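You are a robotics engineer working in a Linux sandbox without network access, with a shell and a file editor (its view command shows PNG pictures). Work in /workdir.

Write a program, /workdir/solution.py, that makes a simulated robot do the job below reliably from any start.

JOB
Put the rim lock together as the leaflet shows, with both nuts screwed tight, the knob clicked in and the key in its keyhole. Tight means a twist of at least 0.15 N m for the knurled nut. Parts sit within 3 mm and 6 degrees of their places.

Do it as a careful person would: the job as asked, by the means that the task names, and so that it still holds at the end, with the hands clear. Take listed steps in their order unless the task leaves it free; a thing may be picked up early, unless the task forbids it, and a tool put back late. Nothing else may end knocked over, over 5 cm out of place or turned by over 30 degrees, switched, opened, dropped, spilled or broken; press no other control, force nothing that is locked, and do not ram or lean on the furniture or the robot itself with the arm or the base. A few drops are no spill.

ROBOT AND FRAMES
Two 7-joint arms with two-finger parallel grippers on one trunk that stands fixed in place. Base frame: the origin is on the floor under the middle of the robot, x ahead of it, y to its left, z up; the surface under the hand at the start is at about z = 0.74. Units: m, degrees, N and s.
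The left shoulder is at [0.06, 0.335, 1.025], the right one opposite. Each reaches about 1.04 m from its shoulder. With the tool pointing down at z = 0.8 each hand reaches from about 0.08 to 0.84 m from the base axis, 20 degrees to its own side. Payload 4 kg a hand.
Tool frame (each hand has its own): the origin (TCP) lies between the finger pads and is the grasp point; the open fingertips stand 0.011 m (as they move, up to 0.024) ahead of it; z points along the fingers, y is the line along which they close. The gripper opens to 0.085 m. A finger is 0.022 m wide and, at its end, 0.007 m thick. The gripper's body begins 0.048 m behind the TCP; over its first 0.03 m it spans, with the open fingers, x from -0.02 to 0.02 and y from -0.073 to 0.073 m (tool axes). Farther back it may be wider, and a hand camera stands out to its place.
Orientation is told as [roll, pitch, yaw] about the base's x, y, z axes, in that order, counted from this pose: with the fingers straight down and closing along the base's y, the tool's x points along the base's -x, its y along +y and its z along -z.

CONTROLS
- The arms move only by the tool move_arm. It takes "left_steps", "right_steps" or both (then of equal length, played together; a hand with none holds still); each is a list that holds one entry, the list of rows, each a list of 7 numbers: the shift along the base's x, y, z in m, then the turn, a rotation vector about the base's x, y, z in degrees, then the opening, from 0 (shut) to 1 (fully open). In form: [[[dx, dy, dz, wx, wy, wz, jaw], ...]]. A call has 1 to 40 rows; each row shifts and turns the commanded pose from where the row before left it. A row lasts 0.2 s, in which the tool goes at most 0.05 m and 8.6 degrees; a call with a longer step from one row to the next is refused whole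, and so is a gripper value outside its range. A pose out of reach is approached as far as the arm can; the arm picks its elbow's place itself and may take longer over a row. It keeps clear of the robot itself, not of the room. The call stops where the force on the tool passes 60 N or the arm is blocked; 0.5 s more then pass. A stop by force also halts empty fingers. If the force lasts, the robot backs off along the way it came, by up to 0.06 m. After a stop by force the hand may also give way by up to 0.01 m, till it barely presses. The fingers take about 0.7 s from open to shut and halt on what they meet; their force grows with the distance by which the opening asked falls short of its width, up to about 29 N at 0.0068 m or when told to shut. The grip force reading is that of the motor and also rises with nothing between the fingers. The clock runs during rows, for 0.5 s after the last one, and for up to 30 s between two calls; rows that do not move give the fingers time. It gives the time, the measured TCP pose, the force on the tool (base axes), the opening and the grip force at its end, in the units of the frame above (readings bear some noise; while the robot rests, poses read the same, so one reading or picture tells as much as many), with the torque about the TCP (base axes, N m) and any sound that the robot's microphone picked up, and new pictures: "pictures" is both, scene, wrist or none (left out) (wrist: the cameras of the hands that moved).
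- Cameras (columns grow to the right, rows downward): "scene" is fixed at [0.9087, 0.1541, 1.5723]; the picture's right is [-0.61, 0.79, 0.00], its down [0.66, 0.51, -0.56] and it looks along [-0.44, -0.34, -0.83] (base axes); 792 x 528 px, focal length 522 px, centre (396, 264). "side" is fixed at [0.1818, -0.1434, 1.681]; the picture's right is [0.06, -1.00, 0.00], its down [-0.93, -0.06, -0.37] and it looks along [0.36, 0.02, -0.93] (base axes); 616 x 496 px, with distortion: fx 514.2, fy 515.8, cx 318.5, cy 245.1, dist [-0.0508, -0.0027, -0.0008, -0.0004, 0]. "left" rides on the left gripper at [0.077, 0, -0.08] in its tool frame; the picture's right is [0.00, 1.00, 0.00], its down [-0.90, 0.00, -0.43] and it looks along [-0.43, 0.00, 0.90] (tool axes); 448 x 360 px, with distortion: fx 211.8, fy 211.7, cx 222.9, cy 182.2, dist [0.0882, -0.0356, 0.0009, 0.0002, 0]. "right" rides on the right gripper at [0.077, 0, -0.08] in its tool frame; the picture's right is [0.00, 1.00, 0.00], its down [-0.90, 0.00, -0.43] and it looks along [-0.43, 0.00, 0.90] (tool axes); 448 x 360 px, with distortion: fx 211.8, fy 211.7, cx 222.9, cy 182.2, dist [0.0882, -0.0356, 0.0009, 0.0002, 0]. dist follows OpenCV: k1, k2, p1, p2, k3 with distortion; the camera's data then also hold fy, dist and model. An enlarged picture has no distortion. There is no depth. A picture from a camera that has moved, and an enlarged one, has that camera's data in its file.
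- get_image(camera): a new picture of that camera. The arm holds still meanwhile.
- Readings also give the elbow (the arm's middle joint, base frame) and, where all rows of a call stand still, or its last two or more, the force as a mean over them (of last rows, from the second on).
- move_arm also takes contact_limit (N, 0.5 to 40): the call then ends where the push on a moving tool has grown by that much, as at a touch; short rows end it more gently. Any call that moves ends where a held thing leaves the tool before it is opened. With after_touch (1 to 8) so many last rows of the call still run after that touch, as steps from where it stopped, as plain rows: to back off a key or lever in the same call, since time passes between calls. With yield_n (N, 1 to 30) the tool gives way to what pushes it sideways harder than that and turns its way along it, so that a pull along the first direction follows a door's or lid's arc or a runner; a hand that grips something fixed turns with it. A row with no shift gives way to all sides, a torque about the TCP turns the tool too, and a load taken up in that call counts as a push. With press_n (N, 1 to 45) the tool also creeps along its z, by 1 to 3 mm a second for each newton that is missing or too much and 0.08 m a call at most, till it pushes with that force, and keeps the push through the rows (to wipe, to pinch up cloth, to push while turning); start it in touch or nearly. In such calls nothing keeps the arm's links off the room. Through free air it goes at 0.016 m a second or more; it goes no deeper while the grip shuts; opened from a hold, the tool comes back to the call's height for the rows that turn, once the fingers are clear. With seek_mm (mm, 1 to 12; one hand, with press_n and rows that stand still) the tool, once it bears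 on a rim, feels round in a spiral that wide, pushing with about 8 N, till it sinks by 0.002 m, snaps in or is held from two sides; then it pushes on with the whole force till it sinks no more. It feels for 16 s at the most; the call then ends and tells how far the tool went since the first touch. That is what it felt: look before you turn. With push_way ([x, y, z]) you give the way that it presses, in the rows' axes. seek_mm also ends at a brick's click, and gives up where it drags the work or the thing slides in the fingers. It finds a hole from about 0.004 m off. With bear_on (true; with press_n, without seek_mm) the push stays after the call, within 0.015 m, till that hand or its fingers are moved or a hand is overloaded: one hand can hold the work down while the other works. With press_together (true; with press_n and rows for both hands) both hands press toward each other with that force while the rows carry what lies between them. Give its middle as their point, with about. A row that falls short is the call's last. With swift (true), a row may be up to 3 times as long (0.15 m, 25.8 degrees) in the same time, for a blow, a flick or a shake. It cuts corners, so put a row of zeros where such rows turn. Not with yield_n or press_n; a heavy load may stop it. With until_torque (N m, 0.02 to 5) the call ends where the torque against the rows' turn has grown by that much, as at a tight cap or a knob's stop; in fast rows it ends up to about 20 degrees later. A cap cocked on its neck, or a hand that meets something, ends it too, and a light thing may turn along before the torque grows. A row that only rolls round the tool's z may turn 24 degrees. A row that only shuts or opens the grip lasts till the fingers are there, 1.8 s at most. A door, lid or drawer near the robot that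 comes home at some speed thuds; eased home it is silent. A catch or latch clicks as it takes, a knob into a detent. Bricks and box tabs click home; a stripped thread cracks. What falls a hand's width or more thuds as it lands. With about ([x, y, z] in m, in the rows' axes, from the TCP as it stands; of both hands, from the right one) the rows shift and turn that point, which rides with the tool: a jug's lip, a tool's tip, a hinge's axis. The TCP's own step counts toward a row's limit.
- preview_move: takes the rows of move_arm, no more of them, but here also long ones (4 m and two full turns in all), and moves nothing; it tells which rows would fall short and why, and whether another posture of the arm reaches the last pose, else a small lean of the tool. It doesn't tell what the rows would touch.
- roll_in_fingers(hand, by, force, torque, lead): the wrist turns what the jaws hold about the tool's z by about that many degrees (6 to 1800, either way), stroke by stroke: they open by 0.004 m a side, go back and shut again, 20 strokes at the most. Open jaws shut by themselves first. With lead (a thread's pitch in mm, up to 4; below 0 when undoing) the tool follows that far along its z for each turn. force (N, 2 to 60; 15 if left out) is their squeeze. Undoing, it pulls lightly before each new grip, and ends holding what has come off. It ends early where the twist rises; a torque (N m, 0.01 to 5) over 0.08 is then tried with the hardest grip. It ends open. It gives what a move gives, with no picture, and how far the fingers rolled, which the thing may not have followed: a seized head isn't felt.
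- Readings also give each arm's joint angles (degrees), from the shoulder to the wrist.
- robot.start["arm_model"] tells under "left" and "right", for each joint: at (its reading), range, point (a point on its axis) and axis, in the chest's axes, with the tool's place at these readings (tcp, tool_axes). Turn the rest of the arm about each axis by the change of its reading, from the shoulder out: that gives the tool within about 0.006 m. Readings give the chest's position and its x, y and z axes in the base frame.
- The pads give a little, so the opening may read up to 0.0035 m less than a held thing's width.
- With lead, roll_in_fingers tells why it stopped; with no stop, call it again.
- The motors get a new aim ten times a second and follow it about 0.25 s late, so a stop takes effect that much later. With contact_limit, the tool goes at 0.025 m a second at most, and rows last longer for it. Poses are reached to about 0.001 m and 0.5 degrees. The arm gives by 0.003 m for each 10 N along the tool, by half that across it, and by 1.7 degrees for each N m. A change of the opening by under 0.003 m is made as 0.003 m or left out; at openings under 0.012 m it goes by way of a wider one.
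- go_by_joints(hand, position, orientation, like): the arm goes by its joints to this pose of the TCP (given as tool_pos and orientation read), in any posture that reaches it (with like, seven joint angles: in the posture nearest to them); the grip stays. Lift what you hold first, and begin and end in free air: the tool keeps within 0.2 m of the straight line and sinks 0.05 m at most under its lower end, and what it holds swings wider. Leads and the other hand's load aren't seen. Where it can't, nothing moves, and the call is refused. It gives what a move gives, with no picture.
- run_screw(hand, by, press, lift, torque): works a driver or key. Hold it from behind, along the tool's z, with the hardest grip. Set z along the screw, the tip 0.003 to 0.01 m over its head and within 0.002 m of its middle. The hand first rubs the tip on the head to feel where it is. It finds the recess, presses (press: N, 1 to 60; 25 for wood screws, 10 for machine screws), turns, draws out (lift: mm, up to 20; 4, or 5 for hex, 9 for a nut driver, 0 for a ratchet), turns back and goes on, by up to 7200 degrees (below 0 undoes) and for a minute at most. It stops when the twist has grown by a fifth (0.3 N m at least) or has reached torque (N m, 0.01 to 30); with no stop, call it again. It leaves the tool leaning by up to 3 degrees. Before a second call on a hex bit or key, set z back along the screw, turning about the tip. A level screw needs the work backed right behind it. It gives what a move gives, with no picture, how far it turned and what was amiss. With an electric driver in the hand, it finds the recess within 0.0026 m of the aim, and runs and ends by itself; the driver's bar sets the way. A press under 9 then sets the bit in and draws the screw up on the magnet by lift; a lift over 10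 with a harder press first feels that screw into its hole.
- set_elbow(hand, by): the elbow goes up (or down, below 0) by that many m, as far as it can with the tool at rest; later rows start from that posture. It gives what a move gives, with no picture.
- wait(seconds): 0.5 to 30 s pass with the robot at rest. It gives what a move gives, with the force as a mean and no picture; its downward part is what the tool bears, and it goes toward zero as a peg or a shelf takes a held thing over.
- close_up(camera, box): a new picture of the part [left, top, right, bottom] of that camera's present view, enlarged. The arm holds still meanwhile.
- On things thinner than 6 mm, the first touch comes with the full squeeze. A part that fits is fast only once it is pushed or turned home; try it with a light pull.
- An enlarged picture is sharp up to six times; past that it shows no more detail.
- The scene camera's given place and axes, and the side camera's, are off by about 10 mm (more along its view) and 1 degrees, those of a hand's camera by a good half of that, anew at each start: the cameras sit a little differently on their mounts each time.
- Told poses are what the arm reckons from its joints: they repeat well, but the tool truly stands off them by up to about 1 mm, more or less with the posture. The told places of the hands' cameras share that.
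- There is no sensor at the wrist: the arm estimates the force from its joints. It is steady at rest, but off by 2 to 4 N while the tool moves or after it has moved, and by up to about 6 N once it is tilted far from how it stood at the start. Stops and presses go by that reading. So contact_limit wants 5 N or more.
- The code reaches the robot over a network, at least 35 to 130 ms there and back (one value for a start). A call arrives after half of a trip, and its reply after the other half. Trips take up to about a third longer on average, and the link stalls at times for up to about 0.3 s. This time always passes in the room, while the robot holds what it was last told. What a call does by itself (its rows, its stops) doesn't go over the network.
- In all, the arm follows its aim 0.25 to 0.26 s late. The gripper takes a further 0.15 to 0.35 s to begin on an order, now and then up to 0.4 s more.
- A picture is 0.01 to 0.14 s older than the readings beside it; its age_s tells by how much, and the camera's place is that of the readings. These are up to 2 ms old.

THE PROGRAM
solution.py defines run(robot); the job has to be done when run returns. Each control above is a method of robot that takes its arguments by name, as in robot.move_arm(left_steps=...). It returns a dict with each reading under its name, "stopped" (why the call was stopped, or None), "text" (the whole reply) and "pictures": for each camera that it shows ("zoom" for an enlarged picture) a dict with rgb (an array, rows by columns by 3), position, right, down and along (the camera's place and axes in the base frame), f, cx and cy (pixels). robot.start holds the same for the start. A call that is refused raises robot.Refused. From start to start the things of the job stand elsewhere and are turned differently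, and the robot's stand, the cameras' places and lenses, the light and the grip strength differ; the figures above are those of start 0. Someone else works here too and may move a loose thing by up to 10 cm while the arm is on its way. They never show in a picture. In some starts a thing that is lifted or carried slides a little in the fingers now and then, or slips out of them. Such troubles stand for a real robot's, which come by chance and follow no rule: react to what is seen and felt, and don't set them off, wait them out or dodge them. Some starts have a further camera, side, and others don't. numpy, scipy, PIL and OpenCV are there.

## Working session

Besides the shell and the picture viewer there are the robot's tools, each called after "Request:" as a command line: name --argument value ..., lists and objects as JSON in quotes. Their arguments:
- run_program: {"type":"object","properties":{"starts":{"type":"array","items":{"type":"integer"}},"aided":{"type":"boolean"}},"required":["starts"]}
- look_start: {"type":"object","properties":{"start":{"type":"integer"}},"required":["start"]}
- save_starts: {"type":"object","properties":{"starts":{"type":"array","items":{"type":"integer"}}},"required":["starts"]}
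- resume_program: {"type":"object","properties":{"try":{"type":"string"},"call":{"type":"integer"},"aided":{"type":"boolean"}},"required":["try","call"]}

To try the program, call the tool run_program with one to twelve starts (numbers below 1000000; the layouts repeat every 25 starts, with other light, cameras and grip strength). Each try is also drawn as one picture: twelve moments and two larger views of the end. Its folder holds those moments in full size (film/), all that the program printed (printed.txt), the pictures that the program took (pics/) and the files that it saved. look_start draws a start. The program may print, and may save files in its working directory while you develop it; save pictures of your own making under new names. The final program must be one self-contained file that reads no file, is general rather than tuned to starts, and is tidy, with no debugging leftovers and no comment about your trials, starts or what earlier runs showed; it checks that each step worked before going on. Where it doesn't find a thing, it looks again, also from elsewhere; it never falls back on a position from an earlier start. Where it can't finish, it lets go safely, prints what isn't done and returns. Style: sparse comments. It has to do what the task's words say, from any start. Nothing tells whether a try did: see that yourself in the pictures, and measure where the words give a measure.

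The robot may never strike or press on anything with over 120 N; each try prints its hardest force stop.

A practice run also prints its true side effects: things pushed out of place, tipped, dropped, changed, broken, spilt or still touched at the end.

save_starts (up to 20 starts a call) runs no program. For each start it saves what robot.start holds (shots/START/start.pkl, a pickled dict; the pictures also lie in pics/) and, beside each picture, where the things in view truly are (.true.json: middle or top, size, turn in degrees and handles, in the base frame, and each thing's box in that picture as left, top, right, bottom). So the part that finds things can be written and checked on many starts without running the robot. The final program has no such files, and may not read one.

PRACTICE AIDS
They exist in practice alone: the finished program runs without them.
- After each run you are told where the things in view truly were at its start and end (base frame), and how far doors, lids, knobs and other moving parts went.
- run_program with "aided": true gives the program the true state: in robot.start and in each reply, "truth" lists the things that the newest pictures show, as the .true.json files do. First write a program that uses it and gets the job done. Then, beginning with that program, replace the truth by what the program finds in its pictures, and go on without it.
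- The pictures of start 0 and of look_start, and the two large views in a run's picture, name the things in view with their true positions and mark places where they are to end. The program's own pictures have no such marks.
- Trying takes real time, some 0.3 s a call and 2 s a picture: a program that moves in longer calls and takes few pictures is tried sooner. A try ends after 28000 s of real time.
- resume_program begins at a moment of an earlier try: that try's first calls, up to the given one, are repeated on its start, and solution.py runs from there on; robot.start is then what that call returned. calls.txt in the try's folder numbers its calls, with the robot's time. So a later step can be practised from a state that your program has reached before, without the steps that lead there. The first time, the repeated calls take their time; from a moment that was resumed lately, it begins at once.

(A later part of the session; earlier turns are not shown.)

```bash
cd /workdir && grep -E "roll |height|SAVE knurled|SAVE door knob" runs/026_start2/log.txt | cut -c1-420; grep -hE "^ *[0-9]+ +height" runs/02[167]_*/log.txt | awk '{printf "%.1f ", $3}'; echo; grep -h "   roll " runs/02[167]_*/log.txt | sed 's/.*roll 1800 //' | cut -c1-70 | sed 's/[0-9.]\+/N/g' | sort | uniq -c
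```

```text
  70 == SAVE knurled nut call 479 clock 631.5 579.8
  72    roll 1800 None [523.1 -82.  808.2] 35.2 [-0.4  0.   2.3] ['clock: 741.1', 'fingers rolled: 900.0', 'strokes: 6']
  72    height 3.91654623526716
  72    roll 1800 None [522.9 -81.9 805.5] 35.2 [1.1 0.9 2.5] ['clock: 812.2', 'fingers rolled: 900.0', 'strokes: 6']
  72    height 1.2140489316737613
  72    roll 1800 the twist at the wrist rose to the torque asked for [523.3 -81.9 804.6] 35.2 [-0.1  1.1 -0.8] ['clock: 861.7', 'fingers rolled: 373.0', 'strokes: 5', 'stopped: the twist at the wrist rose to the torque asked for']
  72    height 0.3214145256503764
  72 == SAVE knurled nut call 520 clock 653.3 866.2
  74    roll 1800 None [ 558.7 -197.7  809. ] 37.3 [1.2 1.8 0.4] ['clock: 960.4', 'fingers rolled: 820.0', 'strokes: 6']
  74    height 4.779476143864536
  74    roll 1800 None [ 559.  -197.6  807.5] 35.2 [-0.8 -0.8  1.7] ['clock: 1031.3', 'fingers rolled: 900.0', 'strokes: 6']
  74    height 3.27958620985902
  74    roll 1800 the twist at the wrist rose to the torque asked for [ 559.1 -197.   805.9] 35.2 [ 0.4 -0.3 -1.1] ['clock: 1082.9', 'fingers rolled: 489.0', 'strokes: 5', 'stopped: the twist at the wrist rose to the torque asked for']
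  74    height 1.6902778471848956
  74 == SAVE door knob call 555 clock 653.3 1087.2
  79 == SAVE door knob call 591 clock 653.3 1135.4
3.9 2.1 1.2 4.7 3.4 2.2 3.2 -0.1 -2.5 3.1 1.2 0.8 3.8 2.8 1.0 3.0 0.5 -0.9 5.4 3.0 2.4 4.6 2.7 1.0 4.4 2.1 1.5 4.0 2.3 1.8 2.9 0.9 0.6 2.8 1.1 0.7 4.8 3.3 1.9 3.9 1.9 0.9 3.9 2.4 1.2 3.8 0.9 0.0 5.2 3.2 1.9 5.0 2.1 1.4 3.9 1.2 0.3 4.8 3.3 1.7 5.0 3.5 3.0 3.6 1.6 2.2 3.9 1.3 0.5 3.9 1.0 0.0 4.8 0.7 -0.0 2.8 -1.7 -1.7 4.6 3.2 2.7 4.4 1.4 1.5 5.7 3.5 2.5 3.4 1.6 1.2 5.0 2.9 1.7 4.1 3.1 2.1 3.2 0.6 0.3 4.2 1.9 0.8 5.1 3.0 2.2 2.8 1.1 0.6 4.8 2.9 2.5 4.3 1.5 1.0 3.7 2.1 0.4 3.9 2.6 3.1 3.2 -0.7 -0.8 3.1 0.2 -1.1 
      1 None [ N  -N  N ] N [-N -N -N] ['clock: N', 'f
      2 None [ N  -N  N] N [-N -N  N] ['clock: N', 'f
      1 None [ N  -N  N] N [N  N N] ['clock: N', 'finge
      1 None [ N  -N  N] N [N N N] ['clock: N', 'finge
      1 None [ N -N   N] N [ N -N -N ] ['clock: N', 'fi
      1 None [ N -N   N] N [-N  N -N] ['clock: N', 'fi
      1 None [ N -N   N] N [N N  N] ['clock: N', 'fing
      1 None [ N -N   N] N [N N N] ['clock: N', 'fing
      1 None [ N -N  N ] N [N N N] ['clock: N', 'finge
      1 None [ N -N  N] N [ N  -N -N] ['clock: N', 'f
      1 None [ N -N  N] N [ N -N  N] ['cloc
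      2 None [ N -N  N] N [ N -N  N] ['clock: N', 'f
      1 None [ N -N  N] N [ N -N -N] ['clock: N', 'f
      3 None [ N -N  N] N [ N -N -N] ['clock: N', 'fi
      1 None [ N -N  N] N [-N  N  N] ['clock: N', 'f
      2 None [ N -N  N] N [-N  N -N] ['clock: N', 'f
      1 None [ N -N  N] N [N N  N ] ['clock: N', 'finge
      2 None [ N -N  N] N [N N N] ['clock: N', 'fing
      1 None [N    N N] N [ N -N -N] ['clock: 
      1 None [N   N N] N [ N  N -N] ['clock: N', 'finge
      1 None [N   N N] N [ N -N -N] ['clock: N', 'finge
      1 None [N  -N N] N [ N  N -N] ['clock: N', 'fing
      1 None [N  -N N] N [ N -N  N] ['clock: N', 'fing
      1 None [N  -N N] N [-N  N  N] ['clock: N', 'finge
      1 None [N  N  N] N [ N   N -N] ['clock: N', 'fing
      1 None [N  N N ] N [ N   N -N] ['clock: N', 'fing
      1 None [N  N N ] N [ N  N -N] ['clock: N', 'finge
      1 None [N  N N ] N [-N  N  N] ['clock: N', 'finge
      1 None [N  N N ] N [-N -N -N] ['clock: N', 'finge
      1 None [N  N N ] N [N N N] ['clock: N', 'fingers 
      2 None [N  N N] N [ N -N -N] ['clock: N', 'finge
      1 None [N  N N] N [-N   N  -N] ['clock: N', 'fing
      1 None [N  N N] N [-N  N   N] ['clock: N', 'finge
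      1 None [N  N N] N [-N  N -N ] ['clock: N', 'finge
      1 None [N  N N] N [-N  N -N] ['clock: N', 'fing
      1 None [N  N N] N [-N -N -N] ['clock: N
      2 None [N  N N] N [N N N] ['clock: N', 'fingers 
      1 None [N -N  N] N [-N  N   N] ['clock: N', 'finge
      1 None [N -N  N] N [-N  N  N] ['clock: N', 'finge
      1 None [N -N N ] N [-N -N -N] ['clock: N', 'finge
      1 None [N -N N] N [ N  -N -N] ['clock: N', 'finge
      2 None [N -N N] N [ N  N -N] ['clock: 
      4 None [N -N N] N [ N  N -N] ['clock: N', 'fing
      1 None [N -N N] N [ N -N  N] ['clock: N', 'fing
      2 None [N -N N] N [ N -N  N] ['clock: N', 'finge
      1 None [N -N N] N [ N -N -N] ['clock: N', 'fing
      2 None [N -N N] N [ N -N -N] ['clock: N', 'finge
      1 None [N -N N] N [-N   N -N] ['clock: N', 'finge
      1 None [N -N N] N [-N  N   N] ['clock: N', 'finge
      2 None [N -N N] N [-N  N  N] ['clock: N', 'fing
      1 None [N -N N] N [-N  N  N] ['clock: N', 'finge
      3 None [N -N N] N [-N  N -N] ['clock: N', 'fing
      1 None [N -N N] N [-N  N -N] ['clock: N', 'finge
      1 None [N -N N] N [-N -N  N ] ['clock: N', 'fing
      1 None [N -N N] N [-N -N  N] ['clock: N', 'fing
      2 None [N -N N] N [-N -N  N] ['clock: N', 'finge
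      2 None [N -N N] N [-N -N -N] ['clock: N', 'fing
      1 None [N -N N] N [-N -N -N] ['clock: N', 'finge
      1 None [N -N N] N [N N N ] ['clock: N', 'fingers 
      2 None [N -N N] N [N N N] ['clock: N', 'fingers
      2 None [N -N N] N [N N N] ['clock: N', 'fingers 
      1 None [N N N ] N [ N  N -N] ['clock: N', 'finge
      1 None [N N N] N [ N  N -N] ['clock: N', 'finge
      1 the twist at the wrist rose to the torque asked for [ N  -N  N
      1 the twist at the wrist rose to the torque asked for [ N -N   N
     10 the twist at the wrist rose to the torque asked for [ N -N  N
      2 the twist at the wrist rose to the torque asked for [N   N N
      5 the twist at the wrist rose to the torque asked for [N  -N N
      1 the twist at the wrist rose to the torque asked for [N  N  N
      4 the twist at the wrist rose to the torque asked for [N  N N
      2 the twist at the wrist rose to the torque asked for [N  N N 
      4 the twist at the wrist rose to the torque asked for [N -N  N
      8 the twist at the wrist rose to the torque asked for [N -N N
      3 the twist at the wrist rose to the torque asked for [N -N N 
      1 the twist at the wrist rose to the torque asked for [N N  N
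```

```bash
cd /workdir && ls && wc -l src/*.py && cat build && cat devhook.py && cat tmp/opt.py
```

```text
__pycache__
base0.py
build
data
dev.py
devhook.py
kin0.py
kin1.py
pics
py
runs
shots
show.py
solution.py
src
src_v1
src_v2
src_v3
src_v4
src_v5
start0
tmp
tools.py
truths.py
    85 src/a_geom.py
   141 src/b_mesh.py
   160 src/c_shapes.py
   212 src/d_fit.py
   118 src/e_find.py
   188 src/f_arm.py
    56 src/g_terrain.py
   145 src/h_parts.py
   321 src/i_bench.py
   192 src/j_plan.py
   549 src/k_job.py
  2167 total
#!/bin/bash
# ./build [extra dev files]: joins src into solution.py
cd /workdir; cat src/[a-y]_*.py "$@" > solution.py; python3 -m py_compile solution.py && wc -l solution.py
import pickle as _pk, time as _time
np.set_printoptions(precision=2,suppress=True,linewidth=220)
_N=[0]
_LF=open('log.txt','w');_TR=[None];_print=print
def LOG(*a):_print('%4.0f'%_time.process_time(),*a,flush=True,file=_LF)
def print(*a):
    LOG('!!',*a)
    if not str(a[0]).startswith('Trying'):_print(*a)
def TRUTH(name,c):
    L=[t for t in (_TR[0] or []) if t['name']==name]
    if L:return min(L,key=lambda t:np.linalg.norm(np.array(t['centre'])-c))
def DUMP(tag,view,bench=None,**extra):
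    _N[0]+=1
    if bench is not None:extra.update(case=bench.case,poses=[p.T for p in bench.parts])
    _pk.dump(dict(tag=tag,png=cv2.imencode('.png',view.rgb)[1],f=view.f,c=view.c,tool=view.tool,camera=inv(view.tool)@view.T,width=view.width,truth=_TR[0],**extra),open('v%03d.pkl'%_N[0],'wb'))
    if tag!='survey':
        kind,name=tag.split(' ',1);e=''
        if 'held' in extra:
            T=view.tool@extra['held'][1];P=_K[extra['held'][0]];c=apply(T,P.shape.centre);t=TRUTH(name,c)
            if t:e='ERR tool %s tilt %.0f/%d yaw %.0f/%d'%((c-t['centre'])@view.tool[:3,:3]*1e3,lean(T),t['tilt'],heading(T),t['yaw'])
        elif bench is not None:
            P=next((p for p in bench.parts if p.name==name and not p.placed and p.T is not None),None);t=P and TRUTH(name,P.centre)
            if t:e='ERR %s tilt %.0f/%d yaw %.0f/%d'%((P.centre-t['centre'])*1e3,lean(P.T),t['tilt'],heading(P.T),t['yaw'])
        LOG('      [v%03d %s]'%(_N[0],tag),e)
_K=kit()
import os as _os
class _Count:
    def __init__(s,r,n=0):s._r=r;s.n=n;s.start=r.start;s.Refused=r.Refused
    def __getattr__(s,k):
        f=getattr(s._r,k)
        def g(**kw):
            s.n+=1;r=f(**kw)
            t=r.get('text','')
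            if r.get('pictures'):_TR[0]=r.get('truth')
            for l in t.split('\n'):
                if 'sound' in l.lower() or 'heard' in l.lower():LOG('   SOUND',s.n,l[:200])
            return r
        return g
def SAVE(job,tag):
    r=job.arms[0].robot
    if max(a.reply.get('clock',0) for a in job.arms)>globals().get('CAP',3000):raise Trouble('DEV CAP')
    LOG('== SAVE',tag,'call',r.n,'clock',job.arms[0].reply.get('clock'),job.arms[1].reply.get('clock'))
    st={k:v for k,v in r.start.items() if k!='pictures'};st['pictures']={k:dict(v,rgb=np.zeros(v['rgb'].shape,'u1')) for k,v in r.start['pictures'].items() if k in('left','right')}
    _pk.dump(dict(start=st,case=job.case,fix=[T for _,T in job.fixtures],blinds=[T for _,T in job.blinds],parts=[(p.T,p.placed) for p in job.parts],arms=[(a.camera,a.T,a.aim,a.jaw,a.width) for a in job.arms]),open('s%04d.pkl'%r.n,'wb'))
def RESTORE(robot,f):
    d=_pk.load(open(f,'rb'));robot.start=d['start'];job=Job(robot);job.case=d['case']
    job.fixtures=list(zip([job.case_shape,lever_board_shape(),key_board_shape()],d['fix']))
    job.blinds=[(leaflet_room(),T) for T in d['blinds'][:-1]]+[(surroundings(),job.case)]
    for p,(T,pl) in zip(job.parts,d['parts']):p.T,p.placed=T,pl
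    job.key.holder=d['fix'][2]@at(25.7, 26, 7.6) @ pose(R=turn(Y, 4))
    for a,x in zip(job.arms,d['arms']):a.camera,a.T,a.aim,a.jaw,a.width=x
    job.map();return job

DROPS=globals().get('DROPS',{})
_carry=Job.carry;_done=set()
def _sab(self,part,plan,target):
    i=self.parts.index(part);arm=plan.arm
    r=np.random.default_rng([i,int(abs(arm.robot.start['left_tool_pos'][0])*1e4),DROPS.get('seed',0)])
    if i not in _done and r.random()<DROPS.get(i,DROPS.get('all',0)):
        _done.add(i);B=pose(UP*.05)@target@inv(arm.held);f=r.uniform(.05,1)
        T=arm.tool(arm.joints(arm.aim)*(1-f)+f*arm.joints(B))
        T2=T@pose(R=turn([r.normal()*.3,1,0],r.uniform(-1,1)*DROPS.get('tilt',20)))
        T=T2 if np.isfinite(arm.strain(T2)) else T
        load=apply(arm.held,part.shape.points[:600]);pts=np.concatenate([*hand_points(40),load])
        while not(self.terrain.airy(T,pts,12*MM) and apply(T,pts)[:,2].min()>BENCH+LOWEST):T=arm.raised(T,.004)
        self.travel(arm,T,load);LOG('SABOTAGE',part.name,round(f,2),apply(inv(self.case)@arm.T@arm.held,part.shape.centre)*1e3)
        arm.open(arm.width+10);arm.shift(UP*.02);arm.open(0);self.check_hold(part,plan)
    _done.add(i)
    return _carry(self,part,plan,target)
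Job.carry=_sab
DROPS={'all':0.35,'seed':3,'tilt':25,6:0.25};CAP=3600
```

```bash
cd /workdir && cat src/k_job.py
```

```text
# Moving parts.

# How far a held part may be off: if held firmly, if it has slid a little, and if it has slid far.
SLIDES = (0.6, 0.3, 0.4, 0.6, 1.5, 0.8), (0.7, 0.5, 2.5, 3, 6, 4), (1.5, 1, 6, 8, 16, 8)


def least_slid(fits):
    return likeliest((T, score - 0.04 * k) for k, (T, score) in enumerate(fits))


class Hands(Bench):
    def goals(self, part):
        return np.array([self.case @ pose(UP * part.drop) @ part.goal @ twin for twin in part.twins])

    def plan_home(self, part, T):
        return plan_move(self.arms, self.terrain, part, T, self.goals(part), True)

    def free_spots(self, part):
        """Places on the bare bench with room all round, the handiest first."""
        grid = np.array([self.spot(u, v) for u in range(-220, 241, 20) for v in range(-210, 121, 20)])
        radii = np.arange(0.01, part.shape.radius + 0.045, 0.01)
        rings = np.array([ring(circle(0, 0, r, 32), 0) for r in radii])
        clear = (self.terrain.height(grid[:, None, None] + rings) < BENCH + MM).all(2).cumprod(1).sum(1)
        edge = np.maximum(-apply(inv(self.case), grid)[:, 1] - 0.1, 0)
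        cost = (len(radii) - clear + 12 * np.abs(grid[:, 0] - 0.48) + 3 * np.linalg.norm(grid - part.centre, axis=1)
                + 20 * edge)
        spots = []
        for k in np.argsort(cost):
            if 0.01 * clear[k] >= part.shape.radius - 0.015 and all(np.linalg.norm(grid[k] - s) > 0.09 for s in spots):
                spots.append(grid[k] * [1, 1, 0] + UP * BENCH)
        return spots[:3]

    def stops(self, part, spot, rest):
        return np.array([pose(spot, turn(UP, a)) @ part.lying(rest) for a in range(0, 360, 30)])

    def plan_aside(self, part):
        """The moves that take the part to a place from which it goes easily to its goal; the key goes straight there."""
        for spot in self.free_spots(part):
            if part is self.key:
                plans = plan_hand_over(self.arms, self.terrain, part, self.goals(part), spot)
            else:
                stops = self.stops(part, spot, part.rests[0])
                stops = stops[[cost_of(self.plan_home(part, T)) < 7 for T in stops]]
                plans = (plan_move(self.arms, self.terrain, part, part.T, stops, False),)
                if len(stops) and cost_of(*plans) > 8:
                    plans = min(plans, plan_hand_over(self.arms, self.terrain, part, stops, spot),
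                                key=lambda p: cost_of(*p))
            if plans[0]:
                return plans
        return (None,)

    def plan_clear(self, part):
        """A move to a free place by any hold, however the part comes to lie; if it can be, so that it is easily righted."""
        move = functools.partial(plan_move, self.arms, self.terrain, part)
        lows = [rest for rest in part.rests if np.ptp(part.shape.corners @ rest) < 0.07]
        for spot in self.free_spots(part):
            righted = self.stops(part, spot, part.rests[0])
            for rest in sorted(lows, key=lambda rest: -rest @ part.T[2, :3])[:2]:
                stops = self.stops(part, spot, rest)
                stops = stops[[apart(part.shape, T, part.T) > 1.5 * part.shape.radius for T in stops]]
                plan = move(part.T, pose(UP * 7 * MM) @ stops, False, True)
                if plan:
                    stops = stops[[cost_of(move(T, righted, False)) < 10 for T in stops]]
                    return move(part.T, pose(UP * 7 * MM) @ stops, False, True) or plan
        return None

    def drag(self, part, plan):
        """Draws the part away from what hems it in."""
        arm = plan.arm
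        LOG('DRAG',part.name,arm.side,round(180-lean(plan.start)),plan.frees,plan.stroke@self.case[:3,:3]*1e3,apply(inv(self.case),part.centre)*1e3)  # dev
        part.drags.append((part.centre, plan.stroke))
        self.map()
        self.travel(arm, pose(UP * HOVER) @ plan.start)
        arm.open(0)
        arm.shift(UP * (0.012 - HOVER))
        if arm.feel(-UP * 0.02, 2):
            arm.press(5, by=plan.stroke + unit(plan.stroke) * 2 * MM)
            part.T = pose(plan.stroke) @ part.T
        arm.shift(UP * HOVER, 8)
        part.balks, part.tried = 0, []

    def grasp(self, part, plan):
        self.map()
        self.travel(plan.arm, part.T @ plan.approach @ pose(-UP * HOVER))
        self.shut_on(part, plan, self.near(part, part.T), (1.3, 1.3, 0.3, 0.5, 0.5, 1.5))

    def shut_on(self, part, plan, others, spread):
        """Has a last look at the part, and shuts the fingers on it."""
        arm = plan.arm
        arm.open(plan.opening)
        view = arm.photo(around(part.points, 6 * MM), 3)
        T, score = fit(part.shape, part.T, [view], spread, others)
        off = np.linalg.norm(apply(T, part.shape.centre) - part.centre)
        LOG(' hover',round(score,2),(apply(T,part.shape.centre)-part.centre)*1e3,round(angle(inv(part.T)@T),1))  # dev
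        part.T = T
        DUMP('hover '+part.name,view,self)  # dev
        part.tried.append(plan.grip)
        if score < 0.36 or off > 2.7 * spread[0] * MM:
            raise Trouble(f'the {part.name} is not where it was')
        part.balks += 1
        tool = T @ plan.approach
        along = tool[:3, 2]
        arm.move(pose(-along * 0.03) @ tool)
        if arm.feel(along * 0.0303):
            short = along @ (tool - arm.T)[:3, 3]
            LOG('   short',short*1e3)  # dev
            if short > 2 * MM:
                arm.shift(-along * (HOVER - short))
                raise Trouble(f'the fingers met something on the way to the {part.name}')
            arm.shift(-along * 0.8 * MM)
        arm.open(0)
        arm.held = inv(arm.T) @ tool @ inv(plan.grip)
        arm.held[1, 3] = inv(plan.grip)[1, 3]
        part.T = arm.T @ arm.held
        LOG(' closed',round(arm.width,1),plan.width,untwist(inv(tool)@arm.T)*np.repeat([1e3,57.3],3))  # dev
        self.map(part)
        if not 0.5 * plan.width - 1.8 < arm.width < max(plan.width + 3, plan.opening - 7):
            self.let_go(arm, plan.opening)
            raise Trouble(f'the {part.name} was not gripped')

    def lift(self, part, plan):
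        for height, step in (0.012, 4), (0.02, 5):
            stopped = plan.arm.shift(UP * height, step, contact_limit=14)
            self.check_hold(part, plan)
            if stopped:
                plan.arm.feel(UP * (part.T @ plan.grip - plan.arm.T)[2, 3])
                self.let_go(plan.arm, plan.opening)
                raise Trouble(f'the {part.name} does not come free')
        part.balks, part.drags = 0, []

    def let_go(self, arm, opening):
        arm.held = None
        arm.open(opening)
        arm.shift(-arm.aim[:3, 2] * 0.015, 5)
        arm.move(arm.raised(arm.aim, HOVER - 0.015))

    def release(self, part, plan):
        """Opens no wider than there is room for."""
        part.T = plan.arm.T @ plan.arm.held
        roomy = (w for w in plan.width + np.array([9, 5]) if self.terrain.crowding(plan.arm.T, w) < 2)
        self.let_go(plan.arm, next(roomy, plan.width + 3))

    def check_hold(self, part, plan):
        if plan.arm.width < 0.5 * plan.width - 1.8:
            T, plan.arm.held = plan.arm.T @ plan.arm.held, None
            part.T = pose(-UP * max(self.terrain.fall(apply(T, part.shape.points[:800])), 0)) @ T
            raise Trouble(f'the {part.name} slipped out of the fingers')

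    def fit_case(self, view, case, *extra):
        """Where the case is by this one view; the arm's reckoning is not quite the same in any two postures."""
        model = self.closed_shape if self.cover.placed else self.case_shape
        others = [(p.shape, case @ inv(self.case) @ p.T) for p in self.parts if p.placed and p is not self.cover]
        seen, score = fit(model, case, [view], (1, 1, 0.5, 0.12, 0.12, 0.3), [*others, *extra], most=500)
        LOG(' case',round(score,2),untwist(inv(case)@seen)*np.repeat([1e3,57.3],3))  # dev
        return seen if score > 0.35 else case

    def side_view(self, part, arm, case, view):
        """The other hand's view of the held part, brought into line with the case's pose; None if there is no room."""
        other, T = self.arms[arm is self.arms[0]], arm.T @ arm.held
        hand = [(hand_shape(round(arm.width)), arm.T)]
        options = self.outlooks(other, part.shape, T, hand + self.near(part, T), 0.25, (50, 64), [view],
                                arm.T[:3, 1])
        for _, _, P in sorted(options, key=lambda o: o[0]):
            if (P[1, 2] * other.sign > 0.2 and self.terrain.airy(P, np.concatenate(hand_points(40)), 20 * MM)
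                    and daylight(arm.T, arm.width, P, other.width) > 35):
                self.swing(other, P)
                side = other.photo(around([*apply(T, part.shape.corners), *apply(case, self.case_shape.corners)], 0), 3.5)
                self.park(other)
                side.own=side.tool  # dev
                side.tool, side.hiding = arm.T, side.hiding + hand
                side.T = case @ inv(self.fit_case(side, case, (part.shape, T))) @ side.T
                return side
        return None

    def measure(self, part, plan, case=None, doubt=False):
        """Finds how the part sits in the hand and, if one is given, corrects the case's pose by the same picture."""
        arm, model = plan.arm, part.shape
        wanted = around(apply(arm.T @ arm.held, model.points[:800]), 8 * MM)
        if case is not None:
            wanted = np.r_[wanted, np.clip(around(apply(plan.target, model.centre), 0.045),
                                           *around(apply(case, self.case_shape.corners), 0)[[0, -1]])]
        view = arm.photo(wanted, 2.6)
        self.check_hold(part, plan)
        down = unit(-arm.T[2, :3] * [1, 0, 1])
        pads = pose(UP * (tip(arm.width) - 4) * MM, np.c_[np.cross(Y, down), Y, down])
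        fits = [fit(model, arm.held, [view], spread, pads=pads, rounds=4, most=400) for spread in SLIDES]
        found, score = least_slid(fits)
        doubt |= score < 0.42 or any(apart(model, T, arm.held) > 2.5 * MM and s > fits[0][1] - 0.02 for T, s in fits)
        for T,s in fits:LOG('   slid',round(s,2),(apply(T,model.centre)-apply(arm.held,model.centre))*1e3,untwist(T@inv(arm.held))[3:]*57.3,round(apart(model,T,arm.held)*1e3,1))  # dev
        if case is not None:
            case = self.fit_case(view, case, (model, arm.T @ found))
            DUMP('held '+part.name,view,local=case,held=(self.parts.index(part),found),prior=arm.held)  # dev
            side = doubt and self.side_view(part, arm, case, view)
            if side:
                others = self.near(part, arm.T @ found)
                fits = [fit(model, T, [view, side], spread, others, pads, rounds=4, most=400)
                        for T, spread in zip([arm.held, fits[1][0], fits[2][0]], SLIDES)]
                found, score = least_slid(fits)
                for T,s in fits:LOG('   slid2',round(s,2),(apply(T,model.centre)-apply(arm.held,model.centre))*1e3,untwist(T@inv(arm.held))[3:]*57.3,round(apart(model,T,arm.held)*1e3,1))  # dev
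                side.tool=side.own;DUMP('side '+part.name,side,local=case,held=(self.parts.index(part),inv(side.tool)@arm.T@found),holder=(arm.T,arm.width),sideT=side.T)  # dev
        else:DUMP('held '+part.name,view,held=(self.parts.index(part),found),prior=arm.held)  # dev
        LOG(' held',round(score,2),'doubt'*bool(doubt),(apply(found,model.centre)-apply(arm.held,model.centre))*1e3,untwist(found@inv(arm.held))[3:]*57.3)  # dev
        if score > 0.33:
            arm.held = found
        elif case is not None:
            raise Trouble(f'the {part.name} is not seen in the hand')
        return case

    def carry(self, part, plan, target):
        """Brings the part to just above target, clear of everything; returns that height."""
        load = apply(plan.arm.held, part.shape.points[:600])
        points = np.concatenate([*hand_points(round(plan.width)), load])
        tool = target @ inv(plan.arm.held)
        height = next((h for h in np.arange(0.015, 0.2, 0.002)
                       if self.terrain.airy(pose(UP * h) @ tool, points, 7 * MM)), 0.2)
        for _ in range(3):
            stopped = self.travel(plan.arm, pose(UP * height) @ tool, load)
            self.check_hold(part, plan)
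            if not stopped:
                return height
        raise Trouble(f'the {part.name} could not be carried')

    def hand_over(self, part, first, second):
        giver, taker = first.arm, second.arm
        self.carry(part, first, first.target)
        self.measure(part, first)
        part.T = giver.T @ giver.held
        self.swing(taker, part.T @ second.grip @ pose(-UP * APART))
        taker.move(part.T @ second.grip @ pose(-UP * HOVER))
        try:
            self.shut_on(part, second, [(hand_shape(round(giver.width)), giver.T)], (2, 2, 2, 3, 3, 3))
        except Trouble:
            taker.shift(taker.aim[:3, 2] * (HOVER - APART))
            raise
        giver.held, part.balks = None, 0
        giver.open(first.width + 8)
        giver.shift(-giver.aim[:3, 2] * 0.02, 4)
        giver.shift(giver.aim[:3, 2] * (0.02 - APART))

    def set_down(self, part, plan, target):
        arm = plan.arm
        height = self.carry(part, plan, target)
        self.measure(part, plan)
        tool = target @ inv(arm.held)
        if np.isinf(arm.strain(tool)):
            tool = pose(-UP * height) @ arm.aim
        for x, y in (0, 0), (0.9, 0), (-0.9, 0), (0, 0.9), (0, -0.9):
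            arm.move(pose(UP * height) @ tool @ at(x, y), 5)
            arm.feel(-UP * (height + 9 * MM), 2)
            self.check_hold(part, plan)
            if arm.T[2, 3] < tool[2, 3] + 8 * MM:
                break
        self.release(part, plan)

    def line_up(self, part, plan, case, seat, above, doubt):
        """Has a look, and puts the held part so far above seat; returns the case's pose and the tool's at the seat."""
        arm = plan.arm
        case = self.measure(part, plan, case, doubt)
        tool = case @ seat @ inv(arm.held)
        over = pose(UP * above) @ tool
        if np.isinf(arm.strain(over)) or angle(plan.grip @ arm.held) > (4 if part in self.nuts else 14):
            raise Trouble(f'the {part.name} has turned in the fingers')
        arm.move(over, 3)
        if part not in self.nuts:
            arm.trim(over, apply(arm.held, X * part.snug))
        return case, tool

    def insert(self, part, plan):
        """Lowers the part into its place and keeps hold of it."""
        arm, case, middle = plan.arm, self.case, pose(part.goal[:3, 3])
        seat = pose(X * part.lead_in) @ inv(case) @ plan.target
        height = self.carry(part, plan, case @ seat)
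        tweaks = (0, 0, 0), (0, 0, 0), (0.6, 0.7, 8), (-0.6, -0.7, -8), (0.6, -0.7, 16), (-0.6, 0.7, -16)
        for attempt, (x, y, yaw) in enumerate(tweaks):
            tweaked = middle @ at(x, y, 0, yaw * (part is self.knob)) @ inv(middle) @ seat
            if 'OFFSET' in globals():tweaked=at(*OFFSET.get(part.name,()))@tweaked  # dev
            case, tool = self.line_up(part, plan, case, tweaked, height, attempt == 1 or part is self.key)
            if not arm.feel(UP * (part.entry - height), 2):
                case, tool = self.line_up(part, plan, case, tweaked, part.entry, False)
                if self.lower(part, plan, tool) < part.proud:
                    if part.lead_in:
                        arm.shift(UP * 1.2 * MM - case[:3, 0] * part.lead_in, 1)
                    return
            arm.shift(UP * (tool[2, 3] + height - arm.aim[2, 3]), 3)
        raise Trouble(f'the {part.name} does not go in')

    def lower(self, part, plan, tool):
        """Goes down till the part bears on something, and feels for a peg's hole; returns how far it falls short."""
        arm, past = plan.arm, (not part.drop) * 2 * MM
        for may_seek in part.peg, False:
            touched = arm.feel(UP * (tool[2, 3] - past - arm.aim[2, 3]), 2)
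            self.check_hold(part, plan)
            short = arm.T[2, 3] - tool[2, 3]
            LOG(' down',bool(touched),'short %.2f'%(short*1e3),'miss',(apply(arm.T,arm.held[:3,3])-apply(tool,arm.held[:3,3]))[:2]*1e3,'F',arm.force)  # dev
            if not (may_seek and touched and short > (1.2 * MM if part is self.follower else part.proud - 0.6 * MM)):
                break
            arm.press(8, seek_mm=2.5)
        return short


# The job.

class Job(Hands):
    def misfit(self, part):
        """How far the part is from its goal: across and in height (mm), and in turn (degrees)."""
        T = inv(self.case) @ part.T
        shift = (apply(T, part.shape.centre) - apply(part.goal, part.shape.centre)) / MM
        if part is self.spring:
            shift[0] /= 2
        skew = angle(inv(part.goal) @ T)
        if part.rolls:
            cosine = T[:3, 2] @ part.goal[:3, 2]
            skew = np.degrees(np.arccos(min(1, abs(cosine) if part is self.spring else cosine)))
        LOG(' misfit',part.name,shift,round(skew,1))  # dev
        return np.hypot(*shift[:2]), shift[2], skew

    def seated(self, part, views):
        """Whether these views show the part in its place."""
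        guess = min((self.case @ part.goal @ twin for twin in part.twins), key=lambda T: angle(inv(T) @ part.T))
        part.placed, others = False, self.near(part, guess)
        for view in views:
            view.T = self.case @ inv(self.fit_case(view, self.case, (part.shape, guess))) @ view.T
        guesses = [guess, part.T] + [guess @ A for A in part.strays]
        part.T, score = likeliest(fit(part.shape, T, views, (1.2, 1.2, 0.6 * len(views), 1.5, 1.5, 2), others, play=0.15)
                                  for T in guesses)
        for v in views:DUMP('seated '+part.name,v,self)  # dev
        across, height, skew = self.misfit(part)
        LOG(' seated',round(score,2))  # dev
        good = score > (0.36 if part is self.spring else 0.42) and across < 2 and abs(height) < 1.8 and skew < 5
        if good:
            part.T = guess
        return good

    def review(self, part):
        self.map()
        return self.seated(part, self.close_looks(part, 0.03))

    def confirm(self, part, arm):
        """Looks from where the hand is and, if that leaves a doubt, from two other sides."""
        if part is not self.key and self.seated(part, [arm.photo(around(part.points, 0.025), 2.6)]):
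            return True
        return self.review(part)

    def tighten(self, part, plan):
        """Screws the nut down; true if its twist rose with the nut on the cover."""
        arm = plan.arm
        for _ in range(5):
            stopped = arm.roll(1800, TIGHT)
            height = (arm.T @ arm.held - self.case @ part.goal)[2, 3]
            LOG('   height',height*1e3)  # dev
            if stopped or height < -4 * MM:
                break
        self.release(part, plan)
        return 'torque asked' in stopped

    def click(self, part):
        """Presses the knob home with shut fingers; true once it has been heard to snap in."""
        self.map()
        top = apply(part.T, UP * part.shape.hi[2])
        poses = np.array([pose(top, turn(UP, yaw) @ turn(Y, tilt) @ DOWNWARD) @ pose(-UP * (tip(0) + 25) * MM)
                          for yaw in range(0, 360, 30) for tilt in (0, -8, 8)])
        costs = [arm.strain(poses) + 8 * awkwardness(poses) + arm.parked for arm in self.arms]
        arm = self.go_to_see([(cost, arm, T) for arm, row in zip(self.arms, costs) for cost, T in zip(row, poses)
                              if np.isfinite(cost)], gap=0)
        arm.open(0)
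        if arm.feel(arm.aim[:3, 2] * 0.032, 2):
            for force in 28, 38:
                arm.press(force)
                if self.snapped():
                    break
        arm.move(arm.raised(arm.aim, HOVER), 5)
        return arm

    def stand_up(self, part):
        """Rights the key where it has keeled over in its keyhole."""
        self.map(part)
        plan = self.plan_home(part, part.T)
        if plan is None:
            raise Trouble(f'there is no way to grip the {part.name}')
        LOG('STAND UP',plan.arm.side,round(plan.cost,1),'tilts',round(180-lean(part.T@plan.approach)),round(180-lean(plan.target@plan.grip)))  # dev
        self.grasp(part, plan)
        raised = part.T @ at(z=3)
        step = untwist(inv(raised) @ self.case @ at(z=5) @ part.goal)
        try:
            for share in np.linspace(0, 1, 6):
                plan.arm.move(raised @ twist(step * share) @ inv(plan.arm.held), 4, contact_limit=20)
            _, tool = self.line_up(part, plan, self.case, part.goal, 5 * MM, True)
            self.lower(part, plan, tool)
        finally:
            if plan.arm.held is not None:
                self.release(part, plan)
        return plan.arm

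    def snapped(self):
        return any(sound in arm.heard for arm in self.arms for sound in ('snap', 'click'))

    def in_case(self, part):
        u, v, _ = apply(inv(self.case), part.centre) / MM
        return abs(u) < 73 and abs(v) < 50

    def in_the_way(self, other, part):
        """Whether a loose part lies in the case, or under any of this one's place."""
        room = np.concatenate([apply(self.case @ pose(X * x) @ part.goal, part.shape.points) for x in (0, part.lead_in)])
        return self.in_case(other) or Terrain([(other.shape, other.T)], 0).gap(room, 5) < 2 * MM

    def transfer(self, part, plans, final=False):
        """Takes the part to the last plan's target; if that fails with the part in hand, it is put down safely."""
        for q in plans:LOG('PLAN' if final else 'PASS' if plans[1:] else 'ASIDE',part.name,q.arm.side,round(q.cost,1),'open',q.width,round(q.opening,1),'tilts',round(180-lean(part.T@q.approach)),round(180-lean(q.target@q.grip)),'skew',round(angle(inv(q.grip)@q.approach)),'tip',apply(q.grip,UP*tip(q.width)*MM)*1e3,'to',apply(inv(self.case)@q.target,part.shape.centre)*1e3,q.target[2,:3])  # dev
        plan = plans[0]
        self.grasp(part, plan)
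        refuge = part.T
        try:
            self.lift(part, plan)
            if len(plans) > 1:
                self.hand_over(part, *plans)
                plan = plans[1]
                refuge = part.holder if part is self.key else plan.target
            if final:
                self.insert(part, plan)
            else:
                self.set_down(part, plan, plan.target)
        except Trouble:
            if plan.arm.held is not None:
                self.set_down(part, plan, refuge)
            raise

    def hindrance(self, part):
        """A neighbour of the part that can be lifted away, if possible one whose going frees it; or None."""
        def gap(other):
            return np.linalg.norm(other.points[:150, None] - part.points[:150], axis=2).min()

        unpick = self.in_case(part) and not self.cover.placed
        others = self.loose(part) + [p for p in self.parts if p.placed and unpick]
        movable = []
        for other in sorted((p for p in others if gap(p) < 0.035), key=lambda p: gap(p) + 0.035 * p.placed):
            self.map(other)
            if self.terrain.fall(other.points) > -3.5 * MM and can_grip(self.arms, self.terrain, other):
                self.map(part, other)
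                if can_grip(self.arms, self.terrain, part):
                    return other
                movable.append(other)
        return movable[0] if movable else None

    def clear_away(self, part, may_make_room=True):
        """Takes the part to a free place; if it is hemmed in, slides it, or takes away a neighbour."""
        self.map(part)
        plan = part.balks < 2 and can_grip(self.arms, self.terrain, part) and self.plan_clear(part)
        if plan:
            return self.transfer(part, [plan])
        drag = plan_drag(self.arms, self.terrain, part)
        if may_make_room and not (drag and drag.frees and len(part.drags) < 3):
            other = self.hindrance(part)
            if other:
                LOG('TAKE OUT',other.name)  # dev
                other.placed, part.balks, part.drags = False, 0, part.drags[-1:]
                self.locate(other)
                return self.clear_away(other, may_make_room=False)
        if not drag:
            raise Trouble(f'there is no way to grip the {part.name}')
        return self.drag(part, drag)

    def plan_or_prepare(self, part):
        """The plans that take the part to its goal; or None, after a move that should make that possible."""
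        for other in self.loose(part)[::-1]:
            if self.in_the_way(other, part):
                self.locate(other)
                return self.clear_away(other)
        self.map(part)
        if part.balks < 2:
            plan = self.plan_home(part, part.T)
            aside = self.plan_aside(part) if cost_of(plan) > 7 else (None,)
            if cost_of(*aside) + 2 < cost_of(plan):
                return aside if part is self.key else self.transfer(part, aside)
            if plan:
                return (plan,)
        return self.clear_away(part)

    def install(self, part):
        """One try at one step of the leaflet; true if the step is done."""
        self.locate(part)
        across, height, skew = self.misfit(part)
        started = across < 3 and skew < 7 and height < (9 if part in self.nuts else 4.5)
        if started and part not in self.nuts and part is not self.knob and self.review(part):
            return True
        if part is self.knob and started:
            arm = self.click(part)
            return self.confirm(part, arm) and (self.snapped() or part.attempts > 3)
        if self.in_keyhole(part, part.T):
            return self.confirm(part, self.stand_up(part))
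        plans = self.plan_or_prepare(part)
        if plans is None:
            return False
        plan = plans[-1]
        if part is self.knob:
            for arm in self.arms:
                arm.heard = ''
        if started and part in self.nuts:
            self.grasp(part, plan)
        else:
            self.transfer(part, plans, final=True)
        if part in self.nuts:
            tight = self.tighten(part, plan)
            return self.confirm(part, plan.arm) and tight
        self.release(part, plan)
        if part is self.knob:
            arm = self.click(part)
            return self.confirm(part, arm) and self.snapped()
        return self.confirm(part, plan.arm)

    def assemble(self):
        while part := next((p for p in self.parts if not p.placed), None):
            SAVE(self,part.name)  # dev
            part.attempts += 1
            if part.attempts > 20:
                raise Trouble(f'the {part.name} could not be put in its place')
            try:
                part.placed = self.install(part)
                if part.placed:
                    for earlier in self.looked_over_after(part):
                        earlier.placed = self.review(earlier)
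            except Trouble as trouble:
                print(f'Trying again: {trouble}.')

    def looked_over_after(self, part):
        """The parts that lie loose in the case and may have been shifted by then."""
        return {'latch bolt': [self.spring], 'blued lever': self.parts[:3]}.get(part.name, [])

    def stand_clear(self):
        for arm in self.arms:
            if arm.held is not None:
                arm.feel(-UP * 0.15, 2)
                self.let_go(arm, arm.width + 10)
        self.map() if self.fixtures else None
        for arm in self.arms:
            self.park(arm)


def run(robot):
    robot=_Count(robot,globals().get('CALL',0))  # dev
    job = Job(robot)
    try:
        if 'RESUME' in globals():job=RESTORE(robot,RESUME);job.get_bearings=lambda:0  # dev
        job.get_bearings()
        job.assemble()
    except (Trouble, robot.Refused) as trouble:
        print(f'Giving up: {trouble}.')
    job.stand_clear()
    undone = [part.name for part in job.parts if not part.placed]
    print('Not in place: ' + ', '.join(undone) + '.' if undone else 'The lock is assembled.')
```

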